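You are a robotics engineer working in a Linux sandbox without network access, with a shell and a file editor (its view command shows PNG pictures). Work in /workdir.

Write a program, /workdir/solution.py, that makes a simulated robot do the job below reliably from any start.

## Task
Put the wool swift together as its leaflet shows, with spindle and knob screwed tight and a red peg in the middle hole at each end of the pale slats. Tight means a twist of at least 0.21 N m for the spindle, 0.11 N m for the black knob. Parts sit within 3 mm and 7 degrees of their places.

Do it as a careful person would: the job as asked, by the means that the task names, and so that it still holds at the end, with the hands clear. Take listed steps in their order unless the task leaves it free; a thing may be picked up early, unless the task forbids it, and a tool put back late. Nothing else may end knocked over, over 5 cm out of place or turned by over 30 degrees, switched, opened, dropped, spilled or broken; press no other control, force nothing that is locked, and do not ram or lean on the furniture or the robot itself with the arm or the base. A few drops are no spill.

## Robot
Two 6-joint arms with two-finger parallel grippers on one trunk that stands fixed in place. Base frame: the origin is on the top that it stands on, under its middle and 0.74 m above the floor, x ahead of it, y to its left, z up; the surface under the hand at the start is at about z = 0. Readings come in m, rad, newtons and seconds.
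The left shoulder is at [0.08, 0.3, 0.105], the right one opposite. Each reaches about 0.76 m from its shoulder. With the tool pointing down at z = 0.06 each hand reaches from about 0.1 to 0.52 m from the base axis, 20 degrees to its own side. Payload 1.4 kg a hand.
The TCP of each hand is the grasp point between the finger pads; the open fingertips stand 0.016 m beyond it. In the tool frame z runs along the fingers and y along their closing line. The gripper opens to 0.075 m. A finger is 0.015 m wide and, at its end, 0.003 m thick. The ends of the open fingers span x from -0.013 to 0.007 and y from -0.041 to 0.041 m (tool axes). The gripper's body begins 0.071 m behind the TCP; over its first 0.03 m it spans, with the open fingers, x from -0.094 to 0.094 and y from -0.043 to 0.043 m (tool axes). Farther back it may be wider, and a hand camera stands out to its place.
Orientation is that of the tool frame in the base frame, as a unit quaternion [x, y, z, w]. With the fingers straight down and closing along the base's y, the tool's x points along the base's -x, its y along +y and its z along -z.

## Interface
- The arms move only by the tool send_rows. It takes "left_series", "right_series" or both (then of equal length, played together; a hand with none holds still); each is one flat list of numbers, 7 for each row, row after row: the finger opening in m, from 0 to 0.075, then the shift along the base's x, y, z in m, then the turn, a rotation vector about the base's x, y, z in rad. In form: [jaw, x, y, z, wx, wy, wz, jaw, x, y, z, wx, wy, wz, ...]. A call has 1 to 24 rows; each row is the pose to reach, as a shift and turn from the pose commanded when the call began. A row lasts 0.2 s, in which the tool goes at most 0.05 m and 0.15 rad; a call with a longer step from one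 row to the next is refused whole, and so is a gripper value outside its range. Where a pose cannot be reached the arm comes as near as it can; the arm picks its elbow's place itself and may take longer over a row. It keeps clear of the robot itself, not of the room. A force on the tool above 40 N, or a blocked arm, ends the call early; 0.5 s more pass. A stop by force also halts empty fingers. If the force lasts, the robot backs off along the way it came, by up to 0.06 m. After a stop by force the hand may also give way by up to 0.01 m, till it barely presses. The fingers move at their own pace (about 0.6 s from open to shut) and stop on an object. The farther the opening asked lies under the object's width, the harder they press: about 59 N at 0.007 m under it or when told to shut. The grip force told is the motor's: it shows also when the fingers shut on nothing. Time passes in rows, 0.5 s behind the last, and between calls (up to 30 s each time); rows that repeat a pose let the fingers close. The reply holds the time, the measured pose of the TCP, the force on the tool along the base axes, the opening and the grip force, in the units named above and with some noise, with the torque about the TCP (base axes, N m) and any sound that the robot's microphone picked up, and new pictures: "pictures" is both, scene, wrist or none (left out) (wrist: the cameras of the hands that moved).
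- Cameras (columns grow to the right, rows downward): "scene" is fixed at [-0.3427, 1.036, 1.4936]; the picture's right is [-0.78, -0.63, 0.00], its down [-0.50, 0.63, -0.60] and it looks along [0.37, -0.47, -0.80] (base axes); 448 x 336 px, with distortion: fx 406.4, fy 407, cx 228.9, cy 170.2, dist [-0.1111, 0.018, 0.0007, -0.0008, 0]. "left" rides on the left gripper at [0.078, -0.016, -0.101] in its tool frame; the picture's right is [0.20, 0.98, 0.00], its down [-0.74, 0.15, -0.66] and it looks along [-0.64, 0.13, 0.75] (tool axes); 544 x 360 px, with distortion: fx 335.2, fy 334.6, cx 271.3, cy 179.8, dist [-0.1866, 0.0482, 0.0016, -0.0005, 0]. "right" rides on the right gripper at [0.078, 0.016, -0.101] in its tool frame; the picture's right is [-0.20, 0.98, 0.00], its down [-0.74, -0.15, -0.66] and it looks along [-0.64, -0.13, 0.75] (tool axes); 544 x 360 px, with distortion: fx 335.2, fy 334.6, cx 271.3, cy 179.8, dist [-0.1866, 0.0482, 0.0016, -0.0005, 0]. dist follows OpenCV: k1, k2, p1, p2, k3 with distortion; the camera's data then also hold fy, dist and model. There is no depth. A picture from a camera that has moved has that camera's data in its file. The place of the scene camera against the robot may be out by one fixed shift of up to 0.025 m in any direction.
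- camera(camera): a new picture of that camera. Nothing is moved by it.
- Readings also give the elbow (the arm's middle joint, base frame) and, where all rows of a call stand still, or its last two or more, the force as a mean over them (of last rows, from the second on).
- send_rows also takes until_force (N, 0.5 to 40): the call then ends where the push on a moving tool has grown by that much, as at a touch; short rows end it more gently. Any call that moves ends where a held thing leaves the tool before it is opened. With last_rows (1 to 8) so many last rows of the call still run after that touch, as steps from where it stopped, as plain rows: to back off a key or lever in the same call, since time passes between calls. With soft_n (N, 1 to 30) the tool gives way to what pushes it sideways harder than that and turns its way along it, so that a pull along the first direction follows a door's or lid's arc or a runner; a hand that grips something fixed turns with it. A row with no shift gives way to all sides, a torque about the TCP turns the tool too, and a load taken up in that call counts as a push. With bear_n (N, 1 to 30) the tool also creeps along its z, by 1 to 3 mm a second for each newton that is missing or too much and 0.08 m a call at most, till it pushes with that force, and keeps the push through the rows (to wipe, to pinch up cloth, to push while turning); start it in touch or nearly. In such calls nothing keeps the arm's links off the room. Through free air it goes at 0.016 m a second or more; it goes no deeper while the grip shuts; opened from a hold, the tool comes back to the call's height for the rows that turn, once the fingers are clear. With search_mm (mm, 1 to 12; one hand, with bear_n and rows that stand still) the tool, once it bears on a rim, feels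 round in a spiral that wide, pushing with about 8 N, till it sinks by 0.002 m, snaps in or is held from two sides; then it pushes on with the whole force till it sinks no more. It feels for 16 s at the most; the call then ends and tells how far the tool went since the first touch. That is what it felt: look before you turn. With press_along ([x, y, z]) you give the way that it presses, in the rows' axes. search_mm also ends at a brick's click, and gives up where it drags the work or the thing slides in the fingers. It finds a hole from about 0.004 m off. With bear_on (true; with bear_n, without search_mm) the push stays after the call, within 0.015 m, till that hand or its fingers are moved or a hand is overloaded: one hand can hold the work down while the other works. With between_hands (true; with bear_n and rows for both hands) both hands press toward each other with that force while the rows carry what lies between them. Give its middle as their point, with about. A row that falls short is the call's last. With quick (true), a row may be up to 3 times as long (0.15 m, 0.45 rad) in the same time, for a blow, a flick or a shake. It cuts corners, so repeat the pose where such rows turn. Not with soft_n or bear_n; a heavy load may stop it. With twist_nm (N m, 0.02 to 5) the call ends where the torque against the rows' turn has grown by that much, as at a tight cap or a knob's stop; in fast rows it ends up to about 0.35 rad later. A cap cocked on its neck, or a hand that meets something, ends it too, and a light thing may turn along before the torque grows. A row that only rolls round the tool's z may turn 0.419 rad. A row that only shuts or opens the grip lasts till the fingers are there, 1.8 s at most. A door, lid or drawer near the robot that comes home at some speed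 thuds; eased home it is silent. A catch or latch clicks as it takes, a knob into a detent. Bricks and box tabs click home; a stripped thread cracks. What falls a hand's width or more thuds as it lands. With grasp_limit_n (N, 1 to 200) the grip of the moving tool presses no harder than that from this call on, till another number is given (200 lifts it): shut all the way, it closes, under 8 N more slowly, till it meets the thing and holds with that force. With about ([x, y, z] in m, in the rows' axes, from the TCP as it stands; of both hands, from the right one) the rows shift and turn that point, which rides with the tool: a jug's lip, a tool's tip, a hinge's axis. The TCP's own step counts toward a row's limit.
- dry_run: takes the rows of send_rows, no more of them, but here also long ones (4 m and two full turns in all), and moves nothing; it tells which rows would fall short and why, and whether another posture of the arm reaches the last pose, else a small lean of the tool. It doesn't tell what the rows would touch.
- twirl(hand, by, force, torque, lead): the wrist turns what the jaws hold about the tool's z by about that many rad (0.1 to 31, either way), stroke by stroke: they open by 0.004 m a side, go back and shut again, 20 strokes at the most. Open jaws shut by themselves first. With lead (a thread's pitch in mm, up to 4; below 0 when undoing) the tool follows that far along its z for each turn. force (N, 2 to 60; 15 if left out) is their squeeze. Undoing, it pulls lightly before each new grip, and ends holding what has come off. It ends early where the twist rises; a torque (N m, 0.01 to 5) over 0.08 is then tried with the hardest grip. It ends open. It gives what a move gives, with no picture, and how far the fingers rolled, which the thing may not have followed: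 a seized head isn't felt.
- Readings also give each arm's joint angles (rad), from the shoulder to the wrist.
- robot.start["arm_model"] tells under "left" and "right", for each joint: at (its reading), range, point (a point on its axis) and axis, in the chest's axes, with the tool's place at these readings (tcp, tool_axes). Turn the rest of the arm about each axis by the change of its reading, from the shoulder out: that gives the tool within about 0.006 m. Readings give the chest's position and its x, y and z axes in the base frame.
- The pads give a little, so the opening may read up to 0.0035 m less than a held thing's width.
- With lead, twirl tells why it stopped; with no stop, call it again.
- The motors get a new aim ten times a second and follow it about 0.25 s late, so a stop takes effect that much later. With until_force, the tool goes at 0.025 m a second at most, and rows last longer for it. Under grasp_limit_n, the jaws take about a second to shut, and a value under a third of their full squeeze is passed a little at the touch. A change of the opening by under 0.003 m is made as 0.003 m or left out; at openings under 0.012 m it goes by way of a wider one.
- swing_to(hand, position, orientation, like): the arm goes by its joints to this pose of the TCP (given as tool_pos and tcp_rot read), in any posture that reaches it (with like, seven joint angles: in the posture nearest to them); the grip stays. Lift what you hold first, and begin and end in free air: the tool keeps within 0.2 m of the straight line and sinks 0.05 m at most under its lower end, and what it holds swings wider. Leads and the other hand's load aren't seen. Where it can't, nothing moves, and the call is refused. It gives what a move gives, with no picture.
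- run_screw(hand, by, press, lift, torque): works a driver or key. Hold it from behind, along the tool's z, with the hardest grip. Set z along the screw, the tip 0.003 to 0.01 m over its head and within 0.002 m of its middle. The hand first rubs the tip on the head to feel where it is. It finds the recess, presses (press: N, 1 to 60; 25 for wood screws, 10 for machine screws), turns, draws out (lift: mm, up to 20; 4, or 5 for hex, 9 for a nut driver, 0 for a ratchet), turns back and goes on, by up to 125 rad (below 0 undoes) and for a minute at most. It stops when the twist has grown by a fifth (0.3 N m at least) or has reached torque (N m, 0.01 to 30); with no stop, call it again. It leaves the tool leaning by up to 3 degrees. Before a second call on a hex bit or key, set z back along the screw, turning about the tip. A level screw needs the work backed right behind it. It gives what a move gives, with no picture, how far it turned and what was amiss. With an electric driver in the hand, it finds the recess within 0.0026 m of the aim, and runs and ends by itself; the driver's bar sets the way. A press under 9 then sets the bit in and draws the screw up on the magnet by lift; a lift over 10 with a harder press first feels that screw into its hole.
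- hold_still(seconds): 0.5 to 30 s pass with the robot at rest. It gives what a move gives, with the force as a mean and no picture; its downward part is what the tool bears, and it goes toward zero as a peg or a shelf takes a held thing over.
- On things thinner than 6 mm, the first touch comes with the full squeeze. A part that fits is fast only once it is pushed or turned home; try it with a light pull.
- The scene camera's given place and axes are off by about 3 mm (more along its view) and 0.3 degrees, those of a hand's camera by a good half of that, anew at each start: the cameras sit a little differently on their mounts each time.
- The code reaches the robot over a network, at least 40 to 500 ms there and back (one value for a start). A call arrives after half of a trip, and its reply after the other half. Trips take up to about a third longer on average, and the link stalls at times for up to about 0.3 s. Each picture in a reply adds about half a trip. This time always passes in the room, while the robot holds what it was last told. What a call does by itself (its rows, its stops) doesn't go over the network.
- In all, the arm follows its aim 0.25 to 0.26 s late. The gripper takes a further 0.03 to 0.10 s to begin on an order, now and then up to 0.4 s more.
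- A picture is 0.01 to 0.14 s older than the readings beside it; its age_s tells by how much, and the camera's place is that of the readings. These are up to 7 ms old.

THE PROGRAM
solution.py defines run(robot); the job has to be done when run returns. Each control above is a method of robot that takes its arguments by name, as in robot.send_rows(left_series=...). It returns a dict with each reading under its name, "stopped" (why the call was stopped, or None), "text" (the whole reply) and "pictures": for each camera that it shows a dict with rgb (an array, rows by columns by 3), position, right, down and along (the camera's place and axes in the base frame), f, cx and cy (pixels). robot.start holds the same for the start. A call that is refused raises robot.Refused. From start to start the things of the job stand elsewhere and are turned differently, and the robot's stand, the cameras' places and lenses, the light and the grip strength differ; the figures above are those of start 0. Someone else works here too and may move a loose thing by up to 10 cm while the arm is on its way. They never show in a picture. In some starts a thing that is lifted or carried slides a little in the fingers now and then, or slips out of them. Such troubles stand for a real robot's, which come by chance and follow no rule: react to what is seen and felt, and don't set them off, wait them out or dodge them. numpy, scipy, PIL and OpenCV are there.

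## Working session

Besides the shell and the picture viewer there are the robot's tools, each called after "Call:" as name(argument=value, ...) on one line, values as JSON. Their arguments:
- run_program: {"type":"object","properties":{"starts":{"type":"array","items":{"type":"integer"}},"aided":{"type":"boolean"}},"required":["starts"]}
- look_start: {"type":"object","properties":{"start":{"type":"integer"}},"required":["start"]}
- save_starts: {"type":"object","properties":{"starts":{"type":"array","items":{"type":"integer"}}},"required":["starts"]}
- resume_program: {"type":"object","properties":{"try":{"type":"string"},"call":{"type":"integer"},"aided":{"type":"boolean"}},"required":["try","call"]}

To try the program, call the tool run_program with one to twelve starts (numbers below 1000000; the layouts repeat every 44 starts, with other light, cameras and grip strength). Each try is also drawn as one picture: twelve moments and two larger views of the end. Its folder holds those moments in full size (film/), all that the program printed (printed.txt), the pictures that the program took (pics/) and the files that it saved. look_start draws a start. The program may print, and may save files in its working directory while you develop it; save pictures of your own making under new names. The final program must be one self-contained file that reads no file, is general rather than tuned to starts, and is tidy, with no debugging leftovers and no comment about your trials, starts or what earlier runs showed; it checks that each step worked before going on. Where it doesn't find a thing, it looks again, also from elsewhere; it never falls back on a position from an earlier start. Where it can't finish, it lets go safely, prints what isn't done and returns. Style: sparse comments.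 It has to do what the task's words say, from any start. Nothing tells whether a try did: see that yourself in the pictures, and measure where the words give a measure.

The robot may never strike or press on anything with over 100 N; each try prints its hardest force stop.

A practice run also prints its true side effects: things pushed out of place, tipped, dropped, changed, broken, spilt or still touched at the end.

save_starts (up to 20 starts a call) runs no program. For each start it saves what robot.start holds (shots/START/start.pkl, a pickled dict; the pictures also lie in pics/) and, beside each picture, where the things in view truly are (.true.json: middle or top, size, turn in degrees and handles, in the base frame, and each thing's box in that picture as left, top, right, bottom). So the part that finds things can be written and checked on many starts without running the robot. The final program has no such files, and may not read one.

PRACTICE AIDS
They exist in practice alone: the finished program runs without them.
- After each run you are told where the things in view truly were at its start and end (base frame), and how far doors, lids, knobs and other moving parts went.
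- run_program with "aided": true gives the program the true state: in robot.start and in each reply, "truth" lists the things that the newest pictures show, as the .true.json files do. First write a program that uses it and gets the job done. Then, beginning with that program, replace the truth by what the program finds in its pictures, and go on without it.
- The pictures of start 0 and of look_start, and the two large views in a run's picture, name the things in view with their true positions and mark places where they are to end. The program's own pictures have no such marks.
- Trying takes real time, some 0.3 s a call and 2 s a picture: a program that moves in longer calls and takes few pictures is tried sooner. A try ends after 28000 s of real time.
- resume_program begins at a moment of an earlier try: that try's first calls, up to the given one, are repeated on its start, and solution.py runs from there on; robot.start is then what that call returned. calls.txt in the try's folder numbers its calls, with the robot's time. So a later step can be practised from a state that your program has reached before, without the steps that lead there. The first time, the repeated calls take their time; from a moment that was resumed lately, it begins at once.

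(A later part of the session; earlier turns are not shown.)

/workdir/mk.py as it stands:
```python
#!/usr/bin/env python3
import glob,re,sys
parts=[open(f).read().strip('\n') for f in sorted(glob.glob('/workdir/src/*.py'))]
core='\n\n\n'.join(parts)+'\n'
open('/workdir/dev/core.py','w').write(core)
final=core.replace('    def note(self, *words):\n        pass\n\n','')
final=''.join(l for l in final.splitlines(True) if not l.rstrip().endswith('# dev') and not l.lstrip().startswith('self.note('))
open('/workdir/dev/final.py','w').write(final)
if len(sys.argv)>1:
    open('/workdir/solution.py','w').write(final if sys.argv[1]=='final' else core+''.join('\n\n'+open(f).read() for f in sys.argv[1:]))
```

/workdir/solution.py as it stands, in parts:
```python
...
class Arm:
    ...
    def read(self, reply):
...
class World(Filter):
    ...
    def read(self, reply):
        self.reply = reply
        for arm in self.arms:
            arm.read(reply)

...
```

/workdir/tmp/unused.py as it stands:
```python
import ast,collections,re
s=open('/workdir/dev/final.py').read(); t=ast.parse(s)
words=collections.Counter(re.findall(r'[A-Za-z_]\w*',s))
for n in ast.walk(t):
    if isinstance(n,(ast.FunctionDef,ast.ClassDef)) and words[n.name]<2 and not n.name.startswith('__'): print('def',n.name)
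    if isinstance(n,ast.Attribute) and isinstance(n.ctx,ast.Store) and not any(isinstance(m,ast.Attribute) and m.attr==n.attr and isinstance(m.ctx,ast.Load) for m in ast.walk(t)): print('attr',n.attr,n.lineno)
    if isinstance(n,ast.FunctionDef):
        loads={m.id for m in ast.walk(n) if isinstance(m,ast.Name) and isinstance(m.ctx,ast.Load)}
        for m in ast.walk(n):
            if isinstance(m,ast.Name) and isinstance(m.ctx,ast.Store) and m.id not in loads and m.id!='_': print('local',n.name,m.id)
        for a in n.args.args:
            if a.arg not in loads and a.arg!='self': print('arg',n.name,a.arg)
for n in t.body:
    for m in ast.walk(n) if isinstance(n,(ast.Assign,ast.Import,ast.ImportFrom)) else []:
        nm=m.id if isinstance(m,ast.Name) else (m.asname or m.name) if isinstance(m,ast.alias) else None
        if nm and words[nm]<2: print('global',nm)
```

```bash
cd /workdir && cat src/01_math.py && sed -n 1,60p src/03_shapes.py && cat src/04_vision.py
```

```text
"""Assembles the wool swift. Lengths are in m, poses are 4 x 4 matrices in the base frame."""
import contextlib
import copy
import functools
import itertools
from collections import namedtuple

import cv2
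import numpy as np
from numpy.linalg import norm
from scipy import ndimage
from scipy.linalg import block_diag
from scipy.sparse.csgraph import dijkstra
from scipy.spatial import ConvexHull
from scipy.spatial.transform import Rotation

X, Y, Z = np.eye(3)
MM = 0.001
DEG = np.pi / 180


class Trouble(Exception):
    """A step could not be done as planned."""


class Blocked(Trouble):
    """There is no free way to a pose."""


class Stopped(Trouble):
    """A move ended before its goal."""


# ---------------------------------------------------------------- geometry

def turn(v):
    return cv2.Rodrigues(np.array(v, float))[0]


def rotvec(R):
    return Rotation.from_matrix(R).as_rotvec()


def pose(p=(0, 0, 0), R=np.eye(3)):
    T = np.eye(4)
    T[:3, :3], T[:3, 3] = R, p
    return T


def flat(x, y, yaw=0.0, z=0.0):
    return pose((x, y, z), turn(Z * yaw))


def inv(T):
    return pose(-T[:3, :3].T @ T[:3, 3], T[:3, :3].T)


def apply(T, P):
    return np.asarray(P) @ T[:3, :3].T + T[:3, 3]


def twist(v):
    return pose(v[:3], turn(v[3:]))


def untwist(T):
    return np.r_[T[:3, 3], rotvec(T[:3, :3])]


def adjoint(T):
    A = np.zeros((6, 6))
    A[:3, :3] = A[3:, 3:] = T[:3, :3]
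    A[:3, 3:] = np.cross(T[:3, 3], T[:3, :3].T).T
    return A


def raised(T, dz):
    return pose(Z * dz) @ T


def displaced(T, before):
    return norm((T - before)[:3, 3]) > 0.015 or norm((T - before)[:3, 0]) > 0.2


def about(axis, angles, lead=0.0):
    """Turns about the z of a frame, rising by lead for each radian."""
    return axis @ np.array([flat(0, 0, angle, angle * lead) for angle in angles]) @ inv(axis)


def heading(T, axis=0):
    return np.arctan2(T[1, axis], T[0, axis])


def wrap(a, period=2 * np.pi):
    return (a + period / 2) % period - period / 2


def clockwise(start, T):
    """How far a pose has turned clockwise, up to three quarters of a turn."""
    return wrap(heading(start) - heading(T) - 1.5) + 1.5


def unit(v):
    return v / (norm(v, axis=-1, keepdims=True) + 1e-12)


def between(a, b):
    """The shortest rotation that takes direction a to b."""
    w = np.cross(a, b)
    return turn(unit(w) * np.arctan2(norm(w), a @ b))


def spread(shift, angle):
    """Standard deviations of a pose, given in mm and degrees."""
    return np.r_[np.ones(3) * shift * MM, np.ones(3) * angle * DEG]

# ---------------------------------------------------------------- shapes (given in mm)

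AROUND = np.array([turn(Z * a) @ X for a in np.arange(12) * np.pi / 6])


class Shape:
    """Edges to look for, and a bulk of rounded boxes: middle, half size, corner radius."""

    def __init__(self, colour, boxes):
        self.colour, self.boxes = colour, np.array(boxes, float).reshape(-1, 7) * MM
        # An edge sample: point, tangent, both face normals, sharp, in the part's colour, faceted.
        self.edges, self.flanks = np.zeros((0, 15)), np.zeros((0, 6))
        # The poses that it can rest in, that it tips over from into a better one, and that it takes on the block.
        self.rests, self.tips, self.perches = [np.eye(4)], [], []
        self.solids, balls = np.zeros((len(self.boxes), 14, 4)), [np.zeros((0, 4))]
        for planes, (middle, half, (r,)) in zip(self.solids, (np.split(b, [3, 6]) for b in self.boxes)):
            planes[:, :3] = np.vstack([AROUND, Z, -Z])
            reach = np.r_[abs(AROUND) @ (half - r) + 0.966 * r, half[2], half[2]]
            planes[:, 3] = -reach - planes[:, :3] @ middle
            size = half.min()
            if r > size:
                grid = np.vstack([AROUND * (r - size), (0, 0, 0)])
            else:
                grid = np.array(list(itertools.product(*(
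                    np.linspace(size - h, h - size, min(1 + int(1.5 * (h - size) / size + 0.9), 15))
                    for h in half))))
            balls.append(np.c_[grid + middle, np.full(len(grid), size)])
        self.balls = np.vstack(balls)

    def add(self, *columns):
        n = len(columns[0])
        rows = np.hstack([np.broadcast_to(c, (n, 3)) for c in columns])
        self.edges = np.vstack([self.edges, rows * np.r_[MM, MM, MM, np.ones(12)]])

    def line(self, a, b, n1, n2, step=3):
        n = max(1, round(norm(b - a) / step))
        self.add(a + np.outer((np.arange(n) + 0.5) / n, b - a), unit(b - a), n1, n2, (1, 1, 0))

    def ring(self, x, y, z, r, n1, n2, flags=(1, 1, 0)):
        a = np.linspace(0, 2 * np.pi, max(16, int(3 * r)), endpoint=False)
        out = np.c_[np.cos(a), np.sin(a), 0 * a]
        self.add(out * r + (x, y, z), np.cross(Z, out), out * n1[0] + Z * n1[1],
                 out * n2[0] + Z * n2[1], flags)

    def hole(self, x, y, z, r, up=1):
        self.ring(x, y, z, r, (0, up), (0, up))

    def prism(self, section, half_width, step=3):
        """The edges of an outline in x and z, counterclockwise, drawn out along y."""
        corners = np.array([(x, 0, z) for x, z in section], float)
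        sides = np.roll(corners, -1, 0) - corners
        normals = unit(np.cross(Y, sides))
        for i, (a, side) in enumerate(zip(corners, sides)):
            for y in (-Y, Y):
                self.line(a + y * half_width, a + side + y * half_width, normals[i], y, step)
            if side @ normals[i - 1] < 0:
                self.line(a - Y * half_width, a + Y * half_width, normals[i - 1], normals[i], step)
        return self

    def rolled(self, degrees):
# ---------------------------------------------------------------- pictures

# Warmth, greenness and lightness against the table's: where each begins, holds and ends.
COLOURS = {
    "table": [(-0.3, -0.15, 0.14, 0.26), (-0.07, -0.04, 0.04, 0.07), (-1.0, -0.75, 8, 9)],
    "pale": [(0.35, 0.55, 1.2, 1.5), (-0.05, -0.01, 0.12, 0.2), (-9, -8, 8, 9)],
    "dark": [(0.25, 0.42, 1.1, 1.3), (-0.2, -0.14, -0.04, -0.01), (-9, -8, 0, 0.3)],
    "red": [(0.5, 0.7, 8, 9), (-9, -8, -0.19, -0.12), (-9, -8, 8, 9)],
    "white": [(0.1, 0.19, 0.48, 0.6), (-0.12, -0.07, 0.05, 0.1), (-0.45, -0.1, 8, 9)],
    "black": [(-0.3, -0.1, 0.35, 0.5), (-0.12, -0.07, 0.05, 0.1), (-9, -8, -0.7, -0.4)],
}


def ramp(x, zero, one):
    return np.clip((x - zero) / (one - zero), 0, 1)


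def hidden(solids, P, slack=0.0):
    """Which points lie behind one of the convex solids, all in camera axes."""
    if not len(solids) or not len(P):
        return np.zeros(len(P), bool)
    rate = (solids[..., :3] @ P.T).astype(np.float32)
    t = -solids[..., 3:].astype(np.float32) / np.where(abs(rate) < 1e-9, 1e-9, rate)
    enter, leave = np.where(rate < 0, t, 0).max(1), np.where(rate < 0, 1, t).min(1)
    return ((np.minimum(leave, 1) - np.maximum(enter, 0)) * norm(P, axis=1) > slack).any(0)


def lookup(image, u, mode=cv2.INTER_LINEAR):
    u = u.astype(np.float32)
    return cv2.remap(image, u[..., 0], u[..., 1], mode, borderMode=cv2.BORDER_REPLICATE)


class View:
    """A picture with its lens, its edges by direction, and its colours as judged against the table."""

    def __init__(self, picture):
        self.rgb = picture["rgb"]
        self.f = np.array([picture["f"], picture.get("fy", picture["f"])])
        self.c = np.array([picture["cx"], picture["cy"]])
        self.k = np.array(picture.get("dist", np.zeros(5)), float)
        self.size = np.array(self.rgb.shape[1::-1])
        axes = np.array([picture["right"], picture["down"], picture["along"]]).T
        self.given = pose(picture["position"], Rotation.from_matrix(axes).as_matrix())

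    def pixels(self, P):
        z = np.maximum(P[..., 2], 1e-4)
        x, y, k = P[..., 0] / z, P[..., 1] / z, self.k
        r = np.minimum(x * x + y * y, 3)
        g = 1 + r * (k[0] + r * (k[1] + r * k[4]))
        return np.stack([x * g + 2 * k[2] * x * y + k[3] * (r + 2 * x * x),
                         y * g + k[2] * (r + 2 * y * y) + 2 * k[3] * x * y], -1) * self.f + self.c

    def rays(self, u):
        K = np.array([(self.f[0], 0, self.c[0]), (0, self.f[1], self.c[1]), (0, 0, 1)])
        flat_rays = cv2.undistortPoints(np.array(u, float).reshape(-1, 1, 2), K, self.k)[:, 0]
        return np.c_[flat_rays, np.ones(len(flat_rays))]

    def shows(self, P, margin=3):
        u = self.pixels(P)
        return (P[..., 2] > 0.03) & ((u > margin) & (u < self.size - 1 - margin)).all(-1)

    def develop(self, camera, solids, usual=None):
        """Works out edges and colours; the table is the bluest on its plane, or what is like its usual tone."""
        L = np.log(cv2.GaussianBlur(self.rgb, (0, 0), 0.8).astype(np.float32) + 8)
        L = L @ np.array([(1, -0.5, 1 / 3), (0, 1, 1 / 3), (-1, -0.5, 1 / 3)], np.float32)
        u = np.mgrid[0:self.size[0]:4, 0:self.size[1]:4].T
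        self.open = 1 - hidden(self.hand, self.rays(u)).reshape(u.shape[:2]).astype(np.float32)
        self.open = cv2.erode(self.open, np.ones((3, 3)))
        u = u[1::3, 1::3].reshape(-1, 2)
        rays = self.rays(u)
        P = rays * (camera[2, 3] / np.maximum(-rays @ camera[2, :3], 1e-3))[:, None]
        spot = apply(camera, P)
        clear = (abs(spot[:, 0] - 0.28) < 0.33) & (abs(spot[:, 1]) < 0.65) & ~hidden(solids, P)
        tones = L[u[:, 1], u[:, 0]][clear if clear.sum() > 30 else slice(None)]
        tones = tones[tones[:, 2] >= np.percentile(tones[:, 2], 15)]
        if usual is None:
            tones = tones[tones[:, 0] <= np.percentile(tones[:, 0], 60)]
        else:
            tones = np.vstack([tones[(abs(tones - usual) < (0.08, 0.04, 0.6)).all(1)]] + [usual] * 25)
        self.table = np.median(tones, 0)
        self.tones = L - self.table
        self.image = self.rgb.astype(np.float32) * (140 / np.exp(self.table[2]))
        self.colours = {}
        smooth = cv2.GaussianBlur(self.image, (0, 0), 1.2)
        gx, gy = cv2.Sobel(smooth, -1, 1, 0) / 8, cv2.Sobel(smooth, -1, 0, 1) / 8
        xx, xy, yy = (cv2.transform(g, np.ones((1, 3))) for g in (gx * gx, gx * gy, gy * gy))
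        maps = []
        for a in np.arange(8) * np.pi / 8:
            along = np.maximum(xx * np.cos(a) ** 2 + xy * np.sin(2 * a) + yy * np.sin(a) ** 2, 0)
            excess = np.sqrt(along) - np.sqrt(np.maximum(xx + yy - along, 0))
            maps.append(cv2.GaussianBlur(ramp(excess, 1, 9).astype(np.float32), (0, 0), 1.3))
        self.directed = (np.array(maps) * 255).astype(np.uint8)

    def colour(self, name):
        if name not in self.colours:
            self.colours[name] = np.prod([ramp(tone, *limits[:2]) * ramp(tone, *limits[:1:-1]) for tone, limits
                                          in zip(cv2.split(self.tones), COLOURS[name])], 0)
        return self.colours[name]

    def edginess(self, u, directions):
        """For each row of pixels, how well they lie on edges of the given directions."""
        x, y = np.clip(np.round(u), 0, self.size - 1).astype(int).transpose(2, 0, 1)
        return self.directed[directions, y, x].mean(1) / 255

    def nearest_edges(self, u, n, reach):
        """Offset and strength of the clearest edge across each point, along its normal n."""
        s = np.arange(-reach - 1, reach + 1.1, 0.5)
        along = u[:, None] + n[:, None] * s[:, None]
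        profile = sum(lookup(self.image, along + n[:, None, ::-1] * (o, -o), cv2.INTER_CUBIC)
                      for o in (-1, 0, 1)) / 3
        g, s = norm(profile[:, 2:] - profile[:, :-2], axis=2), s[2:-2]
        peak = g[:, 1:-1] * ((g[:, 1:-1] >= g[:, :-2]) & (g[:, 1:-1] > g[:, 2:]))
        k = np.argmax(np.minimum(peak, 40 + 0.1 * peak) * np.exp(-0.7 * (s / reach) ** 2), 1)
        i = np.arange(len(u))
        a, b, c = g[i, k], g[i, k + 1], g[i, k + 2]
        return s[k] + np.clip(0.25 * (a - c) / np.minimum(a - 2 * b + c, -1e-6), -0.5, 0.5), peak[i, k]


class Sighting:
    """How a shape at the pose T, in camera axes, should look in a view."""

    def __init__(self, view, shape, T, solids):
        self.view, self.shape, self.solids = view, shape, solids
        self.place(T)

    def place(self, T):
        E, rim = self.shape.outline(inv(T)[:3, 3])
        keep = np.flatnonzero(self.view.shows(apply(T, E[:, :3])))
        P = apply(T, E[keep, :3])
        keep = keep[~hidden(self.shape.solids @ inv(T), P, 0.001) & ~hidden(self.solids, P, 0.0005)]
        self.share, self.count = len(keep) / max(len(E), 1), len(keep)
        self.E, self.rim = E[keep], rim[keep]
        self.project(T)

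    def project(self, T):
        self.T, E = T, self.E
        P = apply(T, E[:, :3])
        self.u = self.view.pixels(P)
        J = np.stack([(self.view.pixels(P + T[:3, i] * 1e-6) - self.u) * 1e6 for i in range(3)], -1)
        self.J = np.concatenate([J, np.cross(E[:, None, :3], J)], -1)
        n = unit(np.einsum("nij,nj->ni", J, E[:, 3:6]))[:, ::-1] * (1, -1)
        outward = np.einsum("ni,nij,nj->n", n, J, E[:, 6:9] + E[:, 9:12])
        self.n = np.where(outward[:, None] < 0, -n, n)

    def scatter(self, cov):
        """By how many pixels the outline may be off."""
        return np.sqrt(np.einsum("nij,jk,nik->", self.J, cov, self.J) / self.count)

    def directions(self):
        return np.round(np.arctan2(self.n[:, 1], self.n[:, 0]) / np.pi * 8).astype(int) % 8

    def search(self, cov, rng):
        """Tries many poses within the covariance and returns the most promising offsets."""
        scale = self.scatter(cov)
        if scale < 1.5:
            return [np.zeros(6)]
        pick = np.linspace(0, self.count - 1, min(self.count, 120)).astype(int)
        u, n, direction, rim = self.u[pick], self.n[pick], self.directions()[pick], (self.rim * self.E[:, 13])[pick]
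        root, tint = np.linalg.cholesky(cov), self.view.colour(self.shape.colour)
        J = self.J[pick] @ root
        gentle = np.linalg.cholesky(np.linalg.inv(np.eye(6) + np.einsum("nij,nik->jk", J, J) / len(J) / 4))
        z = rng.normal(0, 1.2, (int(np.clip(8 * scale ** 2, 200, 3000)), 6))
        for width in (2, 1.2, 0.7, 0):
            at = u + np.einsum("nij,kj->kni", J, z, optimize=True)
            contrast = lookup(tint, at - 2 * n) - 0.6 * lookup(tint, at + 3 * n)
            score = self.view.edginess(at, direction) - 0.006 * (z ** 2).sum(1)
            z = z[np.argsort(-score - 0.4 * contrast @ rim / (rim.sum() + 5))[:30]]
            if width:
                z = np.vstack([z, np.repeat(z, 12, 0) + rng.normal(0, width, (360, 6)) @ gentle.T])
        return [root @ z[0], np.zeros(6)]

    def slid(self, reach):
        """The pose, shifted lengthwise, at which the ends and holes of a slat fit best."""
        across, shifts = abs(self.E[:, 3]) < 0.8, np.arange(-reach, reach, 0.0007)
        if not across.any():
            return self.T
        u = self.view.pixels(apply(self.T, self.E[across, :3] + shifts[:, None, None] * X))
        return self.T @ pose(X * shifts[np.argmax(self.view.edginess(u, self.directions()[across]))])

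    def fit(self, cov, offset):
        """Draws the shape onto the edges near it; blur and facets may swell its outline."""
        T0, stiffness = self.T, np.diag(np.r_[np.zeros(6), 1 / 0.25 ** 2, 1 / 0.0003 ** 2])
        stiffness[:6, :6] = np.linalg.inv(cov)
        T, swell, self.support = T0 @ twist(offset), np.zeros(2), 0
        for reach in (4, 3, 2, 2):
            self.project(T) if reach != 3 else self.place(T)
            if self.count < 12:
                return self
            d, strength = self.view.nearest_edges(self.u, self.n, reach)
            A = np.einsum("ni,nij->nj", self.n, self.J)
            A = np.c_[A, self.rim, (A[:, :2] * unit(self.E[:, :2])).sum(1) * self.E[:, 14]]
            x, gone = np.r_[np.zeros(6), swell], np.r_[untwist(inv(T0) @ T), 0, 0]
            for cut in (1.5, 1, 0.7, 0.5, 0.5):
                near = np.clip(1 - ((d - A @ x) / (cut * reach)) ** 2, 0, 1) ** 2
                w = ramp(strength, 4, 25) * near
                H = A.T @ (A * w[:, None])
                x = np.linalg.solve(H + stiffness, A.T @ (w * d) - stiffness @ gone)
            T, swell = T @ twist(x[:6]), x[6:]
        self.information = H[:6, :6] - H[:6, 6:] @ np.linalg.solve((H + stiffness)[6:, 6:], H[6:, :6])
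        self.hits = ramp(strength, 3, 9) * (abs(d - A @ x) < np.maximum(0.9, 0.11 / apply(T, self.E[:, :3])[:, 2]))
        self.errors = d - A @ x  # dev
        self.project(T)
        gone = untwist(inv(T0) @ T)
        self.surprise = gone @ stiffness[:6, :6] @ gone
        rim = self.rim * self.E[:, 13]
        inside = lookup(self.view.colour(self.shape.colour), (self.u - 2 * self.n)[None])[0]
        self.tint = (inside @ rim + 1) / (rim.sum() + 1)
        self.support = np.average(self.hits, weights=1 + self.rim)
        return self


def grade(fit):
    return fit.support + 0.3 * fit.tint - 0.003 * fit.surprise


def match(view, shape, T, cov, solids, rng, start=None):
    """The best fit of a shape within the covariance of the pose T, or None if it is out of sight."""
    sighting = Sighting(view, shape, T, solids)
    if sighting.count < 16:
        return None
    sighting.vague = ramp(sighting.scatter(cov), 3, 9)

    def best(offsets, fits=()):
        fits = [*fits, *(copy.copy(sighting).fit(cov, offset) for offset in offsets)]
        return max((fit for fit in fits if fit.support), key=grade, default=None)

    fit = best(sighting.search(cov, rng) if start is None else [start])
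    if fit and fit.support < 0.92 and cov[0, 0] > 0.004 ** 2 and not len(shape.flanks):
        fit = best([untwist(inv(T) @ fit.slid(4 * np.sqrt(cov[0, 0]) + 0.01))], [fit])
    return fit
```

```bash
cat /tmp/bash_jobs.1000/33547644e810/stdout
```

```text
29
19 ok 64s rows 2819 pics 135 ['relay spindle', '9strokes', '13strokes', ]
21 ok 81s rows 3000 pics 136 ['relay disc', '9strokes', '13strokes', ]
29 ok 96s rows 3113 pics 145 ['relay disc', 'relay spindle', '9strokes', '13strokes', ]
31 ok 48s rows 2798 pics 131 ['relay disc', '9strokes', '13strokes', ]
34 ok 88s rows 2950 pics 135 ['relay spindle', '9strokes', '13strokes', ]
36 ok 78s rows 2904 pics 135 ['relay spindle', '9strokes', '13strokes', ]
43 ok 110s rows 2720 pics 131 ['relay spindle', '9strokes', '13strokes', ]
```

```bash
cd /workdir && ./mk.py final && cp -r src bak/src09 && awk 'length>120' solution.py | wc -l; python3 tmp/unused.py; wc -l solution.py; grep -n -E "note|# dev|trace|verdicts|\.flip|open\(|pickle|print\(" solution.py; python3 -c "
import ast;ast.parse(open('/workdir/solution.py').read())"; python3 -m pyflakes solution.py 2>&1 | head; grep -n "#" solution.py | grep -v "# -----" | cut -c1-150; du -sh runs
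```

```text
0
2629 solution.py
2341:                print("Trying again: %s." % mishap)
2584:        print("Done: %s." % what)
2624:        print("The wool swift is put together.")
2627:        print("Giving up: %s. Not done: %s." % (mishap, ", ".join(undone) or "setting the pale slats square"))
python3.13: No module named pyflakes
119:# Joints: azimuth, shoulder, elbow, wrist pitch, wrist swing, roll. All zero is the
120:# upper arm upright, the forearm level and the tool pointing down.
206:        # An edge sample: point, tangent, both face normals, sharp, in the part's colour, faceted.
208:        # The poses that it can rest in, that it tips over from into a better one, and that it takes on the block.
430:# The robot refuses to take a hand, or what it holds, any nearer to the feet of its arms.
436:# Warmth, greenness and lightness against the table's: where each begins, holds and ends.
760:    # The errors: the foot's pose, then for each joint an offset, a scale, give under the
761:    # hand's weight, backlash, and a wobble that is new after each move.
770:        # At the start the fingertips are nearly where they are read, whatever the angles' errors.
1241:    # Large corrections leave the filter too sure of itself.
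1251:# Rows of balls across a finger: z, radius, the x of the rearmost, how many.
1286:    # The robot refuses to take its arms nearer to each other than about this.
1288:    # The leaflet leans on the wall and so tells where it is; while it has not been seen, the arms keep short.
1438:        # The head is thicker than the shank, so it has to stay outside the fingers.
1532:# A part's place on its anchor; the height above it where the two meet; how closely to aim there,
1533:# in mm and degrees of heading; and its play once it is in.
1535:# The height above its seat where a screwed part first rests, where to grip it, and the torque to read.
1718:                    # Such a place serves in turn as a goal for the ways of lying that are worse.
2203:        # A spindle that is partly in may have caught the thread, and must not be pulled up again.
2205:        # How a peg leans between the pads shows only from the side.
11G	runs
```

Call:
run_program(starts=[201,125,130,134,137,1003,2517,40211,777,31415])

```text
start 201: the program ran to its end; ended at 1241 s after 581 calls; force stops 0; side effects: none; picture: runs/035_start201/film.png
truly, at the start (base frame, m): threaded base slat middle [0.318, 0.209, 0.009], turned 65.0 degrees; dark cross slat middle [0.353, 0.393, 0.009], turned -177.0 degrees; pale swift slat middle [0.295, 0.465, 0.009], turned 175.0 degrees; pale swift slat middle [0.458, 0.573, 0.009], turned 174.0 degrees; red peg middle [0.439, -0.134, 0.065], turned 88.0 degrees; red peg middle [0.496, -0.136, 0.065], turned 88.0 degrees; red peg middle [0.437, -0.194, 0.065], turned 88.0 degrees; red peg middle [0.494, -0.196, 0.065], turned 88.0 degrees; bearing disc middle [0.186, -0.069, 0.005], turned 76.0 degrees; spindle middle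 [0.322, -0.143, 0.016], turned 140.0 degrees; black knob middle [0.177, -0.193, 0.014], turned -52.0 degrees; orange cotton reel middle [0.378, -0.37, 0.023], turned 90.0 degrees; yellow cotton reel middle [0.288, -0.375, 0.023], turned 90.0 degrees; peg block middle [0.437, -0.164, 0.013], turned -92.0 degrees; green cotton reel middle [0.368, -0.445, 0.023], turned 90.0 degrees; turned column middle [0.463, -0.47, 0.04], turned 90.0 degrees
truly, at the end (base frame, m): threaded base slat middle [0.238, 0.049, 0.009], turned 28.0 degrees; dark cross slat middle [0.237, 0.049, 0.009], turned 119.0 degrees; pale swift slat middle [0.237, 0.049, 0.062], turned 72.0 degrees; pale swift slat middle [0.237, 0.049, 0.062], turned 162.0 degrees; red peg middle [0.199, -0.067, 0.11], turned 120.0 degrees; red peg middle [0.122, 0.087, 0.11], turned 132.0 degrees; red peg middle [0.276, 0.165, 0.11], turned 127.0 degrees; red peg middle [0.352, 0.01, 0.11], turned 125.0 degrees; bearing disc middle [0.237, 0.049, 0.075], turned 78.0 degrees; spindle middle [0.238, 0.049, 0.047], turned -56.0 degrees; black knob middle [0.238, 0.049, 0.095], turned 13.0 degrees; blue cotton reel middle [0.283, -0.525, 0.023], turned 90.0 degrees; red cotton reel middle [0.278, -0.45, 0.023], turned 90.0 degrees; purple cotton reel middle [0.373, -0.52, 0.023], turned 90.0 degrees; yellow cotton reel middle [0.288, -0.375, 0.023], turned 90.0 degrees; green cotton reel middle [0.368, -0.445, 0.023], turned 90.0 degrees
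Done: base slat.
Done: cross slat.
Done: spindle.
Done: disc.
Done: lower pale slat.
Done: upper pale slat.
Done: disc.
Done: knob.
Done: peg.
Done: peg.
Done: peg.
Done: peg.
The wool swift is put together.

start 125: the program ran to its end; ended at 1472 s after 804 calls; force stops 0; side effects: swift arm0 is still touched; picture: runs/035_start125/film.png
truly, at the start (base frame, m): threaded base slat middle [0.235, 0.16, 0.009], turned -3.0 degrees; dark cross slat middle [0.302, 0.41, 0.009], turned -178.0 degrees; pale swift slat middle [0.335, 0.485, 0.009], turned 179.0 degrees; pale swift slat middle [0.267, 0.57, 0.009], turned -169.0 degrees; red peg middle [0.335, -0.059, 0.065], turned 101.0 degrees; red peg middle [0.391, -0.049, 0.065], turned 101.0 degrees; red peg middle [0.346, -0.118, 0.065], turned 101.0 degrees; red peg middle [0.402, -0.108, 0.065], turned 101.0 degrees; bearing disc middle [0.39, -0.288, 0.005], turned -83.0 degrees; bearing disc middle [0.297, 0.091, 0.005], turned 17.0 degrees; spindle middle [0.171, -0.125, 0.016], turned 31.0 degrees; black knob middle [0.16, -0.232, 0.014], turned 80.0 degrees; orange cotton reel middle [0.278, -0.37, 0.023], turned 90.0 degrees; turned column middle [0.363, -0.47, 0.04], turned 90.0 degrees; wool swift leaflet middle [0.542, 0.15, 0.133], turned -90.0 degrees; green cotton reel middle [0.268, -0.445, 0.023], turned 90.0 degrees
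truly, at the end (base frame, m): threaded base slat middle [0.204, 0.121, 0.009], turned -65.0 degrees; dark cross slat middle [0.203, 0.121, 0.009], turned -155.0 degrees; pale swift slat middle [0.204, 0.122, 0.062], turned 159.0 degrees; pale swift slat middle [0.204, 0.122, 0.062], turned 70.0 degrees; red peg middle [0.245, 0.236, 0.11], turned 113.0 degrees; red peg middle [0.09, 0.165, 0.112], turned 124.0 degrees; red peg middle [0.319, 0.079, 0.109], turned 129.0 degrees; red peg middle [0.164, 0.007, 0.11], turned 123.0 degrees; bearing disc middle [0.203, 0.122, 0.076], turned 20.0 degrees; black knob middle [0.204, 0.121, 0.095], turned -171.0 degrees; blue cotton reel middle [0.183, -0.525, 0.023], turned 90.0 degrees; red cotton reel middle [0.178, -0.45, 0.023], turned 90.0 degrees; purple cotton reel middle [0.273, -0.52, 0.023], turned 90.0 degrees; reel stand base middle [0.278, -0.69, 0.09], turned -90.0 degrees; green cotton reel middle [0.268, -0.445, 0.023], turned 90.0 degrees; yellow cotton reel middle [0.188, -0.375, 0.023], turned 90.0 degrees
Done: base slat.
Done: cross slat.
Trying again: the spindle is not where it was.
Done: spindle.
Done: disc.
Done: lower pale slat.
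Done: upper pale slat.
Done: disc.
Done: knob.
Done: peg.
Done: peg.
Done: peg.
Trying again: the peg does not go into its place.
Trying again: the peg does not go into its place.
Trying again: the peg does not go into its place.
Done: peg.
The wool swift is put together.

start 130: the program ran to its end; ended at 1319 s after 584 calls; force stops 0; side effects: none; picture: runs/035_start130/film.png
truly, at the start (base frame, m): threaded base slat middle [0.334, 0.159, 0.009], turned 92.0 degrees; dark cross slat middle [0.378, 0.335, 0.009], turned 179.0 degrees; pale swift slat middle [0.374, 0.404, 0.009], turned 179.0 degrees; pale swift slat middle [0.294, 0.496, 0.009], turned 170.0 degrees; red peg middle [0.393, -0.123, 0.065], turned 81.0 degrees; red peg middle [0.449, -0.131, 0.065], turned 81.0 degrees; red peg middle [0.384, -0.182, 0.065], turned 81.0 degrees; red peg middle [0.44, -0.19, 0.065], turned 81.0 degrees; bearing disc middle [0.457, -0.312, 0.005], turned 133.0 degrees; bearing disc middle [0.112, -0.058, 0.005], turned 30.0 degrees; spindle middle [0.278, -0.165, 0.016], turned 168.0 degrees; black knob middle [0.122, -0.19, 0.014], turned 171.0 degrees; orange cotton reel middle [0.378, -0.42, 0.023], turned 90.0 degrees; peg block middle [0.387, -0.152, 0.013], turned -99.0 degrees; yellow cotton reel middle [0.288, -0.425, 0.023], turned 90.0 degrees; green cotton reel middle [0.368, -0.495, 0.023], turned 90.0 degrees
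truly, at the end (base frame, m): threaded base slat middle [0.23, 0.076, 0.009], turned -151.0 degrees; dark cross slat middle [0.23, 0.076, 0.009], turned 121.0 degrees; pale swift slat middle [0.231, 0.075, 0.062], turned 73.0 degrees; pale swift slat middle [0.23, 0.076, 0.062], turned 162.0 degrees; red peg middle [0.347, 0.036, 0.11], turned -107.0 degrees; red peg middle [0.115, 0.114, 0.11], turned 126.0 degrees; red peg middle [0.267, 0.192, 0.11], turned 79.0 degrees; red peg middle [0.195, -0.042, 0.11], turned 123.0 degrees; bearing disc middle [0.231, 0.075, 0.075], turned 169.0 degrees; bearing disc middle [0.23, 0.075, 0.048], turned 64.0 degrees; spindle middle [0.23, 0.076, 0.047], turned -53.0 degrees; black knob middle [0.23, 0.076, 0.095], turned -136.0 degrees; blue cotton reel middle [0.283, -0.575, 0.023], turned 90.0 degrees; red cotton reel middle [0.278, -0.5, 0.023], turned 90.0 degrees; yellow cotton reel middle [0.288, -0.425, 0.023], turned 90.0 degrees; purple cotton reel middle [0.373, -0.57, 0.023], turned 90.0 degrees
Done: base slat.
Trying again: stopped in row 6 (left hand): the held thing left the tool; the commanded pose is now the measured one.
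Done: cross slat.
Done: spindle.
Done: disc.
Done: lower pale slat.
Done: upper pale slat.
Done: disc.
Done: knob.
Done: peg.
Done: peg.
Done: peg.
Done: peg.
The wool swift is put together.

start 134: the program ran to its end; ended at 1063 s after 590 calls; force stops 0; side effects: none; picture: runs/035_start134/film.png
truly, at the start (base frame, m): threaded base slat middle [0.38, -0.036, 0.009], turned -97.0 degrees; dark cross slat middle [0.257, 0.209, 0.009], turned 159.0 degrees; pale swift slat middle [0.337, 0.325, 0.009], turned -179.0 degrees; pale swift slat middle [0.366, 0.417, 0.009], turned 173.0 degrees; red peg middle [0.394, -0.263, 0.065], turned 90.0 degrees; red peg middle [0.451, -0.263, 0.065], turned 90.0 degrees; red peg middle [0.394, -0.323, 0.065], turned 90.0 degrees; red peg middle [0.451, -0.323, 0.065], turned 90.0 degrees; bearing disc middle [0.392, -0.422, 0.005], turned 23.0 degrees; bearing disc middle [0.25, 0.018, 0.005], turned 33.0 degrees; spindle middle [0.292, -0.24, 0.016], turned 155.0 degrees; black knob middle [0.214, -0.361, 0.014], turned -56.0 degrees; yellow cotton reel middle [0.288, -0.525, 0.023], turned 90.0 degrees; orange cotton reel middle [0.378, -0.52, 0.023], turned 90.0 degrees; red cotton reel middle [0.278, -0.6, 0.023], turned 90.0 degrees; blue cotton reel middle [0.283, -0.675, 0.023], turned 90.0 degrees
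truly, at the end (base frame, m): threaded base slat middle [0.258, -0.081, 0.009], turned -138.0 degrees; dark cross slat middle [0.258, -0.081, 0.009], turned 134.0 degrees; pale swift slat middle [0.258, -0.08, 0.062], turned 87.0 degrees; pale swift slat middle [0.258, -0.081, 0.062], turned 177.0 degrees; red peg middle [0.379, -0.087, 0.109], turned -96.0 degrees; red peg middle [0.136, -0.074, 0.111], turned -69.0 degrees; red peg middle [0.264, 0.042, 0.11], turned 25.0 degrees; red peg middle [0.252, -0.202, 0.11], turned 87.0 degrees; bearing disc middle [0.258, -0.081, 0.075], turned -36.0 degrees; spindle middle [0.258, -0.081, 0.047], turned -87.0 degrees; black knob middle [0.258, -0.081, 0.095], turned 50.0 degrees; red cotton reel middle [0.278, -0.6, 0.023], turned 90.0 degrees; yellow cotton reel middle [0.288, -0.525, 0.023], turned 90.0 degrees; blue cotton reel middle [0.283, -0.675, 0.023], turned 90.0 degrees; green cotton reel middle [0.368, -0.595, 0.023], turned 90.0 degrees; orange cotton reel middle [0.378, -0.52, 0.023], turned 90.0 degrees
Done: base slat.
Done: cross slat.
Done: spindle.
Done: disc.
Done: lower pale slat.
Done: upper pale slat.
Trying again: the disc is not where it was.
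Done: disc.
Done: knob.
Done: peg.
Done: peg.
Done: peg.
Done: peg.
The wool swift is put together.

start 137: the program ran to its end; ended at 1094 s after 589 calls; force stops 0; side effects: none; picture: runs/035_start137/film.png
truly, at the start (base frame, m): threaded base slat middle [0.362, 0.241, 0.009], turned -86.0 degrees; dark cross slat middle [0.268, 0.44, 0.009], turned 175.0 degrees; pale swift slat middle [0.248, 0.51, 0.009], turned 179.0 degrees; pale swift slat middle [0.445, 0.615, 0.009], turned 162.0 degrees; red peg middle [0.324, 0.016, 0.065], turned 86.0 degrees; red peg middle [0.381, 0.012, 0.065], turned 86.0 degrees; red peg middle [0.32, -0.044, 0.065], turned 86.0 degrees; red peg middle [0.377, -0.048, 0.065], turned 86.0 degrees; bearing disc middle [0.248, 0.144, 0.005], turned -1.0 degrees; bearing disc middle [0.242, -0.218, 0.005], turned 9.0 degrees; spindle middle [0.264, -0.011, 0.055], turned 86.0 degrees; black knob middle [0.124, -0.16, 0.014], turned 161.0 degrees; orange cotton reel middle [0.328, -0.32, 0.023], turned 90.0 degrees; turned column middle [0.413, -0.42, 0.04], turned 90.0 degrees; green cotton reel middle [0.318, -0.395, 0.023], turned 90.0 degrees; wool swift leaflet middle [0.553, 0.187, 0.133], turned -83.0 degrees
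truly, at the end (base frame, m): threaded base slat middle [0.27, 0.333, 0.009], turned -10.0 degrees; dark cross slat middle [0.27, 0.334, 0.009], turned -100.0 degrees; pale swift slat middle [0.27, 0.334, 0.062], turned -147.0 degrees; pale swift slat middle [0.269, 0.334, 0.062], turned 123.0 degrees; red peg middle [0.371, 0.401, 0.11], turned 17.0 degrees; red peg middle [0.335, 0.232, 0.11], turned -117.0 degrees; red peg middle [0.168, 0.267, 0.11], turned 166.0 degrees; red peg middle [0.202, 0.436, 0.109], turned -162.0 degrees; bearing disc middle [0.27, 0.333, 0.075], turned 31.0 degrees; spindle middle [0.27, 0.333, 0.047], turned 123.0 degrees; black knob middle [0.27, 0.333, 0.095], turned -37.0 degrees; blue cotton reel middle [0.233, -0.475, 0.023], turned 90.0 degrees; red cotton reel middle [0.228, -0.4, 0.023], turned 90.0 degrees; reel stand base middle [0.328, -0.64, 0.09], turned -90.0 degrees; purple cotton reel middle [0.323, -0.47, 0.023], turned 90.0 degrees; green cotton reel middle [0.318, -0.395, 0.023], turned 90.0 degrees
Done: base slat.
Done: cross slat.
Done: spindle.
Done: disc.
Done: lower pale slat.
Done: upper pale slat.
Done: disc.
Done: knob.
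Done: peg.
Done: peg.
Done: peg.
Done: peg.
The wool swift is put together.

start 1003: the program ran to its end; ended at 1022 s after 548 calls; force stops 0; side effects: none; picture: runs/035_start1003/film.png
truly, at the start (base frame, m): threaded base slat middle [0.293, 0.21, 0.009], turned 173.0 degrees; dark cross slat middle [0.329, 0.413, 0.009], turned -178.0 degrees; pale swift slat middle [0.348, 0.532, 0.009], turned 177.0 degrees; pale swift slat middle [0.402, 0.612, 0.009], turned -179.0 degrees; red peg middle [0.355, -0.042, 0.065], turned 125.0 degrees; red peg middle [0.402, -0.009, 0.065], turned 125.0 degrees; red peg middle [0.39, -0.091, 0.065], turned 125.0 degrees; red peg middle [0.436, -0.058, 0.065], turned 125.0 degrees; bearing disc middle [0.376, -0.237, 0.005], turned 90.0 degrees; bearing disc middle [0.182, 0.024, 0.005], turned 6.0 degrees; spindle middle [0.282, -0.131, 0.016], turned -157.0 degrees; black knob middle [0.138, -0.118, 0.014], turned 26.0 degrees; orange cotton reel middle [0.378, -0.32, 0.023], turned 90.0 degrees; green cotton reel middle [0.368, -0.395, 0.023], turned 90.0 degrees; yellow cotton reel middle [0.288, -0.325, 0.023], turned 90.0 degrees; turned column middle [0.463, -0.42, 0.04], turned 90.0 degrees
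truly, at the end (base frame, m): threaded base slat middle [0.261, 0.131, 0.009], turned 80.0 degrees; dark cross slat middle [0.261, 0.13, 0.009], turned 171.0 degrees; pale swift slat middle [0.261, 0.13, 0.062], turned 126.0 degrees; pale swift slat middle [0.261, 0.13, 0.062], turned -144.0 degrees; red peg middle [0.332, 0.032, 0.11], turned 136.0 degrees; red peg middle [0.36, 0.202, 0.11], turned 153.0 degrees; red peg middle [0.19, 0.229, 0.11], turned 164.0 degrees; red peg middle [0.161, 0.059, 0.11], turned 125.0 degrees; bearing disc middle [0.261, 0.13, 0.075], turned 154.0 degrees; spindle middle [0.261, 0.131, 0.047], turned -138.0 degrees; black knob middle [0.261, 0.131, 0.095], turned 68.0 degrees; blue cotton reel middle [0.283, -0.475, 0.023], turned 90.0 degrees; red cotton reel middle [0.278, -0.4, 0.023], turned 90.0 degrees; reel stand base middle [0.378, -0.64, 0.09], turned -90.0 degrees; purple cotton reel middle [0.373, -0.47, 0.023], turned 90.0 degrees; green cotton reel middle [0.368, -0.395, 0.023], turned 90.0 degrees
Done: base slat.
Done: cross slat.
Done: spindle.
Done: disc.
Done: lower pale slat.
Done: upper pale slat.
Done: disc.
Done: knob.
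Done: peg.
Done: peg.
Done: peg.
Done: peg.
The wool swift is put together.

start 2517: the program ran to its end; ended at 1193 s after 594 calls; force stops 0; side effects: none; picture: runs/035_start2517/film.png
truly, at the start (base frame, m): threaded base slat middle [0.324, 0.274, 0.009], turned 99.0 degrees; dark cross slat middle [0.444, 0.521, 0.009], turned 178.0 degrees; pale swift slat middle [0.474, 0.576, 0.009], turned 180.0 degrees; pale swift slat middle [0.303, 0.682, 0.009], turned -162.0 degrees; red peg middle [0.372, 0.011, 0.065], turned 109.0 degrees; red peg middle [0.426, 0.029, 0.065], turned 109.0 degrees; red peg middle [0.392, -0.046, 0.065], turned 109.0 degrees; red peg middle [0.445, -0.027, 0.065], turned 109.0 degrees; bearing disc middle [0.225, 0.086, 0.005], turned 166.0 degrees; spindle middle [0.239, 0.033, 0.016], turned 146.0 degrees; black knob middle [0.286, -0.173, 0.014], turned 75.0 degrees; orange cotton reel middle [0.378, -0.27, 0.023], turned 90.0 degrees; green cotton reel middle [0.368, -0.345, 0.023], turned 90.0 degrees; turned column middle [0.463, -0.37, 0.04], turned 90.0 degrees; yellow cotton reel middle [0.288, -0.275, 0.023], turned 90.0 degrees; purple cotton reel middle [0.373, -0.42, 0.023], turned 90.0 degrees
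truly, at the end (base frame, m): threaded base slat middle [0.367, 0.265, 0.009], turned 94.0 degrees; dark cross slat middle [0.367, 0.265, 0.009], turned -175.0 degrees; pale swift slat middle [0.367, 0.266, 0.062], turned 138.0 degrees; pale swift slat middle [0.367, 0.266, 0.062], turned -131.0 degrees; red peg middle [0.448, 0.358, 0.11], turned 127.0 degrees; red peg middle [0.458, 0.184, 0.11], turned 141.0 degrees; red peg middle [0.278, 0.348, 0.11], turned -172.0 degrees; red peg middle [0.287, 0.174, 0.11], turned 133.0 degrees; bearing disc middle [0.367, 0.266, 0.048], turned -34.0 degrees; bearing disc middle [0.367, 0.266, 0.075], turned -112.0 degrees; spindle middle [0.367, 0.265, 0.047], turned 172.0 degrees; black knob middle [0.367, 0.265, 0.095], turned 132.0 degrees; blue cotton reel middle [0.283, -0.425, 0.023], turned 90.0 degrees; reel stand base middle [0.378, -0.59, 0.09], turned -90.0 degrees; red cotton reel middle [0.278, -0.35, 0.023], turned 90.0 degrees; purple cotton reel middle [0.373, -0.42, 0.023], turned 90.0 degrees
Trying again: stopped in row 5 (left hand): the held thing left the tool; the commanded pose is now the measured one.
Done: base slat.
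Done: cross slat.
Done: spindle.
Done: disc.
Done: lower pale slat.
Trying again: stopped in row 4 (left hand): the held thing left the tool; the commanded pose is now the measured one.
Done: upper pale slat.
Done: disc.
Done: knob.
Done: peg.
Done: peg.
Done: peg.
Done: peg.
The wool swift is put together.

start 40211: the program ran to its end; ended at 1029 s after 564 calls; force stops 0; side effects: none; picture: runs/035_start40211/film.png
truly, at the start (base frame, m): threaded base slat middle [0.315, 0.14, 0.009], turned 119.0 degrees; dark cross slat middle [0.271, 0.418, 0.009], turned 166.0 degrees; pale swift slat middle [0.343, 0.511, 0.009], turned 177.0 degrees; pale swift slat middle [0.481, 0.635, 0.009], turned 173.0 degrees; red peg middle [0.411, -0.056, 0.065], turned 103.0 degrees; red peg middle [0.466, -0.043, 0.065], turned 103.0 degrees; red peg middle [0.424, -0.114, 0.065], turned 103.0 degrees; red peg middle [0.48, -0.101, 0.065], turned 103.0 degrees; bearing disc middle [0.074, -0.092, 0.005], turned -62.0 degrees; bearing disc middle [0.42, -0.208, 0.005], turned -96.0 degrees; spindle middle [0.361, -0.098, 0.055], turned 103.0 degrees; black knob middle [0.2, -0.038, 0.014], turned -5.0 degrees; orange cotton reel middle [0.378, -0.32, 0.023], turned 90.0 degrees; green cotton reel middle [0.368, -0.395, 0.023], turned 90.0 degrees; yellow cotton reel middle [0.288, -0.325, 0.023], turned 90.0 degrees; turned column middle [0.463, -0.42, 0.04], turned 90.0 degrees
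truly, at the end (base frame, m): threaded base slat middle [0.265, 0.112, 0.009], turned -142.0 degrees; dark cross slat middle [0.265, 0.113, 0.009], turned 128.0 degrees; pale swift slat middle [0.265, 0.111, 0.062], turned 81.0 degrees; pale swift slat middle [0.265, 0.111, 0.062], turned 172.0 degrees; red peg middle [0.386, 0.093, 0.11], turned 138.0 degrees; red peg middle [0.145, 0.129, 0.11], turned 119.0 degrees; red peg middle [0.284, 0.231, 0.11], turned 96.0 degrees; red peg middle [0.246, -0.01, 0.11], turned 133.0 degrees; bearing disc middle [0.265, 0.112, 0.048], turned -137.0 degrees; bearing disc middle [0.266, 0.112, 0.075], turned -64.0 degrees; spindle middle [0.265, 0.112, 0.047], turned 97.0 degrees; black knob middle [0.265, 0.112, 0.095], turned 109.0 degrees; blue cotton reel middle [0.283, -0.475, 0.023], turned 90.0 degrees; red cotton reel middle [0.278, -0.4, 0.023], turned 90.0 degrees; reel stand base middle [0.378, -0.64, 0.09], turned -90.0 degrees; purple cotton reel middle [0.373, -0.47, 0.023], turned 90.0 degrees
Trying again: the base slat is not where it was.
Done: base slat.
Done: cross slat.
Done: spindle.
Done: disc.
Done: lower pale slat.
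Done: upper pale slat.
Done: disc.
Done: knob.
Done: peg.
Done: peg.
Trying again: the peg is not where it was.
Done: peg.
Done: peg.
The wool swift is put together.

start 777: the program ran to its end; ended at 1593 s after 754 calls; force stops 0; side effects: none; picture: runs/035_start777/film.png
truly, at the start (base frame, m): threaded base slat middle [0.345, 0.117, 0.009], turned -114.0 degrees; dark cross slat middle [0.274, 0.339, 0.009], turned -157.0 degrees; pale swift slat middle [0.345, 0.466, 0.009], turned -176.0 degrees; pale swift slat middle [0.315, 0.544, 0.009], turned -178.0 degrees; red peg middle [0.324, -0.1, 0.065], turned 107.0 degrees; red peg middle [0.378, -0.083, 0.065], turned 107.0 degrees; red peg middle [0.341, -0.157, 0.065], turned 107.0 degrees; red peg middle [0.396, -0.14, 0.065], turned 107.0 degrees; bearing disc middle [0.202, 0.115, 0.005], turned 15.0 degrees; bearing disc middle [0.065, 0.096, 0.005], turned 148.0 degrees; spindle middle [0.16, -0.176, 0.016], turned 137.0 degrees; black knob middle [0.023, -0.172, 0.014], turned 124.0 degrees; orange cotton reel middle [0.278, -0.37, 0.023], turned 90.0 degrees; turned column middle [0.363, -0.47, 0.04], turned 90.0 degrees; wool swift leaflet middle [0.542, 0.15, 0.133], turned -90.0 degrees; peg block middle [0.332, -0.129, 0.013], turned -73.0 degrees
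truly, at the end (base frame, m): threaded base slat middle [0.285, 0.153, 0.009], turned -115.0 degrees; dark cross slat middle [0.285, 0.152, 0.009], turned 154.0 degrees; pale swift slat middle [0.284, 0.153, 0.062], turned 108.0 degrees; pale swift slat middle [0.284, 0.152, 0.062], turned -162.0 degrees; red peg middle [0.401, 0.189, 0.11], turned 15.0 degrees; red peg middle [0.322, 0.037, 0.11], turned 157.0 degrees; red peg middle [0.246, 0.268, 0.11], turned 119.0 degrees; red peg middle [0.168, 0.116, 0.11], turned -49.0 degrees; bearing disc middle [0.285, 0.153, 0.075], turned -110.0 degrees; black knob middle [0.285, 0.153, 0.095], turned -148.0 degrees; purple cotton reel middle [0.273, -0.52, 0.023], turned 90.0 degrees; green cotton reel middle [0.268, -0.445, 0.023], turned 90.0 degrees; reel stand base middle [0.278, -0.69, 0.09], turned -90.0 degrees; turned column middle [0.363, -0.47, 0.04], turned 90.0 degrees; yellow cotton reel middle [0.188, -0.375, 0.023], turned 90.0 degrees; orange cotton reel middle [0.278, -0.37, 0.023], turned 90.0 degrees
Done: base slat.
Trying again: the cross slat does not go into its place.
Done: cross slat.
Done: spindle.
Done: disc.
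Done: lower pale slat.
Done: upper pale slat.
Done: disc.
Trying again: a pose was out of reach.
Done: knob.
Done: peg.
Done: peg.
Done: peg.
Done: peg.
The wool swift is put together.

start 31415: the program ran to its end; ended at 1295 s after 612 calls; force stops 0; side effects: none; picture: runs/035_start31415/film.png
truly, at the start (base frame, m): threaded base slat middle [0.282, 0.187, 0.009], turned 61.0 degrees; dark cross slat middle [0.259, 0.379, 0.009], turned 179.0 degrees; pale swift slat middle [0.271, 0.458, 0.009], turned -177.0 degrees; pale swift slat middle [0.243, 0.569, 0.009], turned 173.0 degrees; red peg middle [0.231, -0.081, 0.065], turned 94.0 degrees; red peg middle [0.288, -0.077, 0.065], turned 94.0 degrees; red peg middle [0.235, -0.14, 0.065], turned 94.0 degrees; red peg middle [0.292, -0.136, 0.065], turned 94.0 degrees; bearing disc middle [0.315, 0.012, 0.005], turned 156.0 degrees; bearing disc middle [0.115, 0.176, 0.005], turned -135.0 degrees; spindle middle [0.132, -0.053, 0.016], turned 157.0 degrees; black knob middle [0.182, -0.233, 0.014], turned 91.0 degrees; orange cotton reel middle [0.278, -0.37, 0.023], turned 90.0 degrees; turned column middle [0.363, -0.47, 0.04], turned 90.0 degrees; wool swift leaflet middle [0.524, 0.127, 0.133], turned -90.0 degrees; peg block middle [0.232, -0.111, 0.013], turned -86.0 degrees
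truly, at the end (base frame, m): threaded base slat middle [0.249, 0.133, 0.009], turned 43.0 degrees; dark cross slat middle [0.249, 0.133, 0.009], turned 134.0 degrees; pale swift slat middle [0.248, 0.132, 0.062], turned 86.0 degrees; pale swift slat middle [0.248, 0.132, 0.062], turned 177.0 degrees; red peg middle [0.256, 0.254, 0.11], turned 28.0 degrees; red peg middle [0.37, 0.126, 0.111], turned 132.0 degrees; red peg middle [0.127, 0.14, 0.109], turned 170.0 degrees; red peg middle [0.24, 0.011, 0.11], turned 109.0 degrees; bearing disc middle [0.249, 0.133, 0.075], turned 152.0 degrees; black knob middle [0.249, 0.133, 0.095], turned -167.0 degrees; blue cotton reel middle [0.183, -0.525, 0.023], turned 90.0 degrees; purple cotton reel middle [0.273, -0.52, 0.023], turned 90.0 degrees; red cotton reel middle [0.178, -0.45, 0.023], turned 90.0 degrees; green cotton reel middle [0.268, -0.445, 0.023], turned 90.0 degrees; reel stand base middle [0.278, -0.69, 0.09], turned -90.0 degrees; yellow cotton reel middle [0.188, -0.375, 0.023], turned 90.0 degrees
Done: base slat.
Done: cross slat.
Done: spindle.
Done: disc.
Done: lower pale slat.
Done: upper pale slat.
Done: disc.
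Done: knob.
Trying again: the peg is not where it was.
Done: peg.
Done: peg.
Done: peg.
Done: peg.
The wool swift is put together.
```

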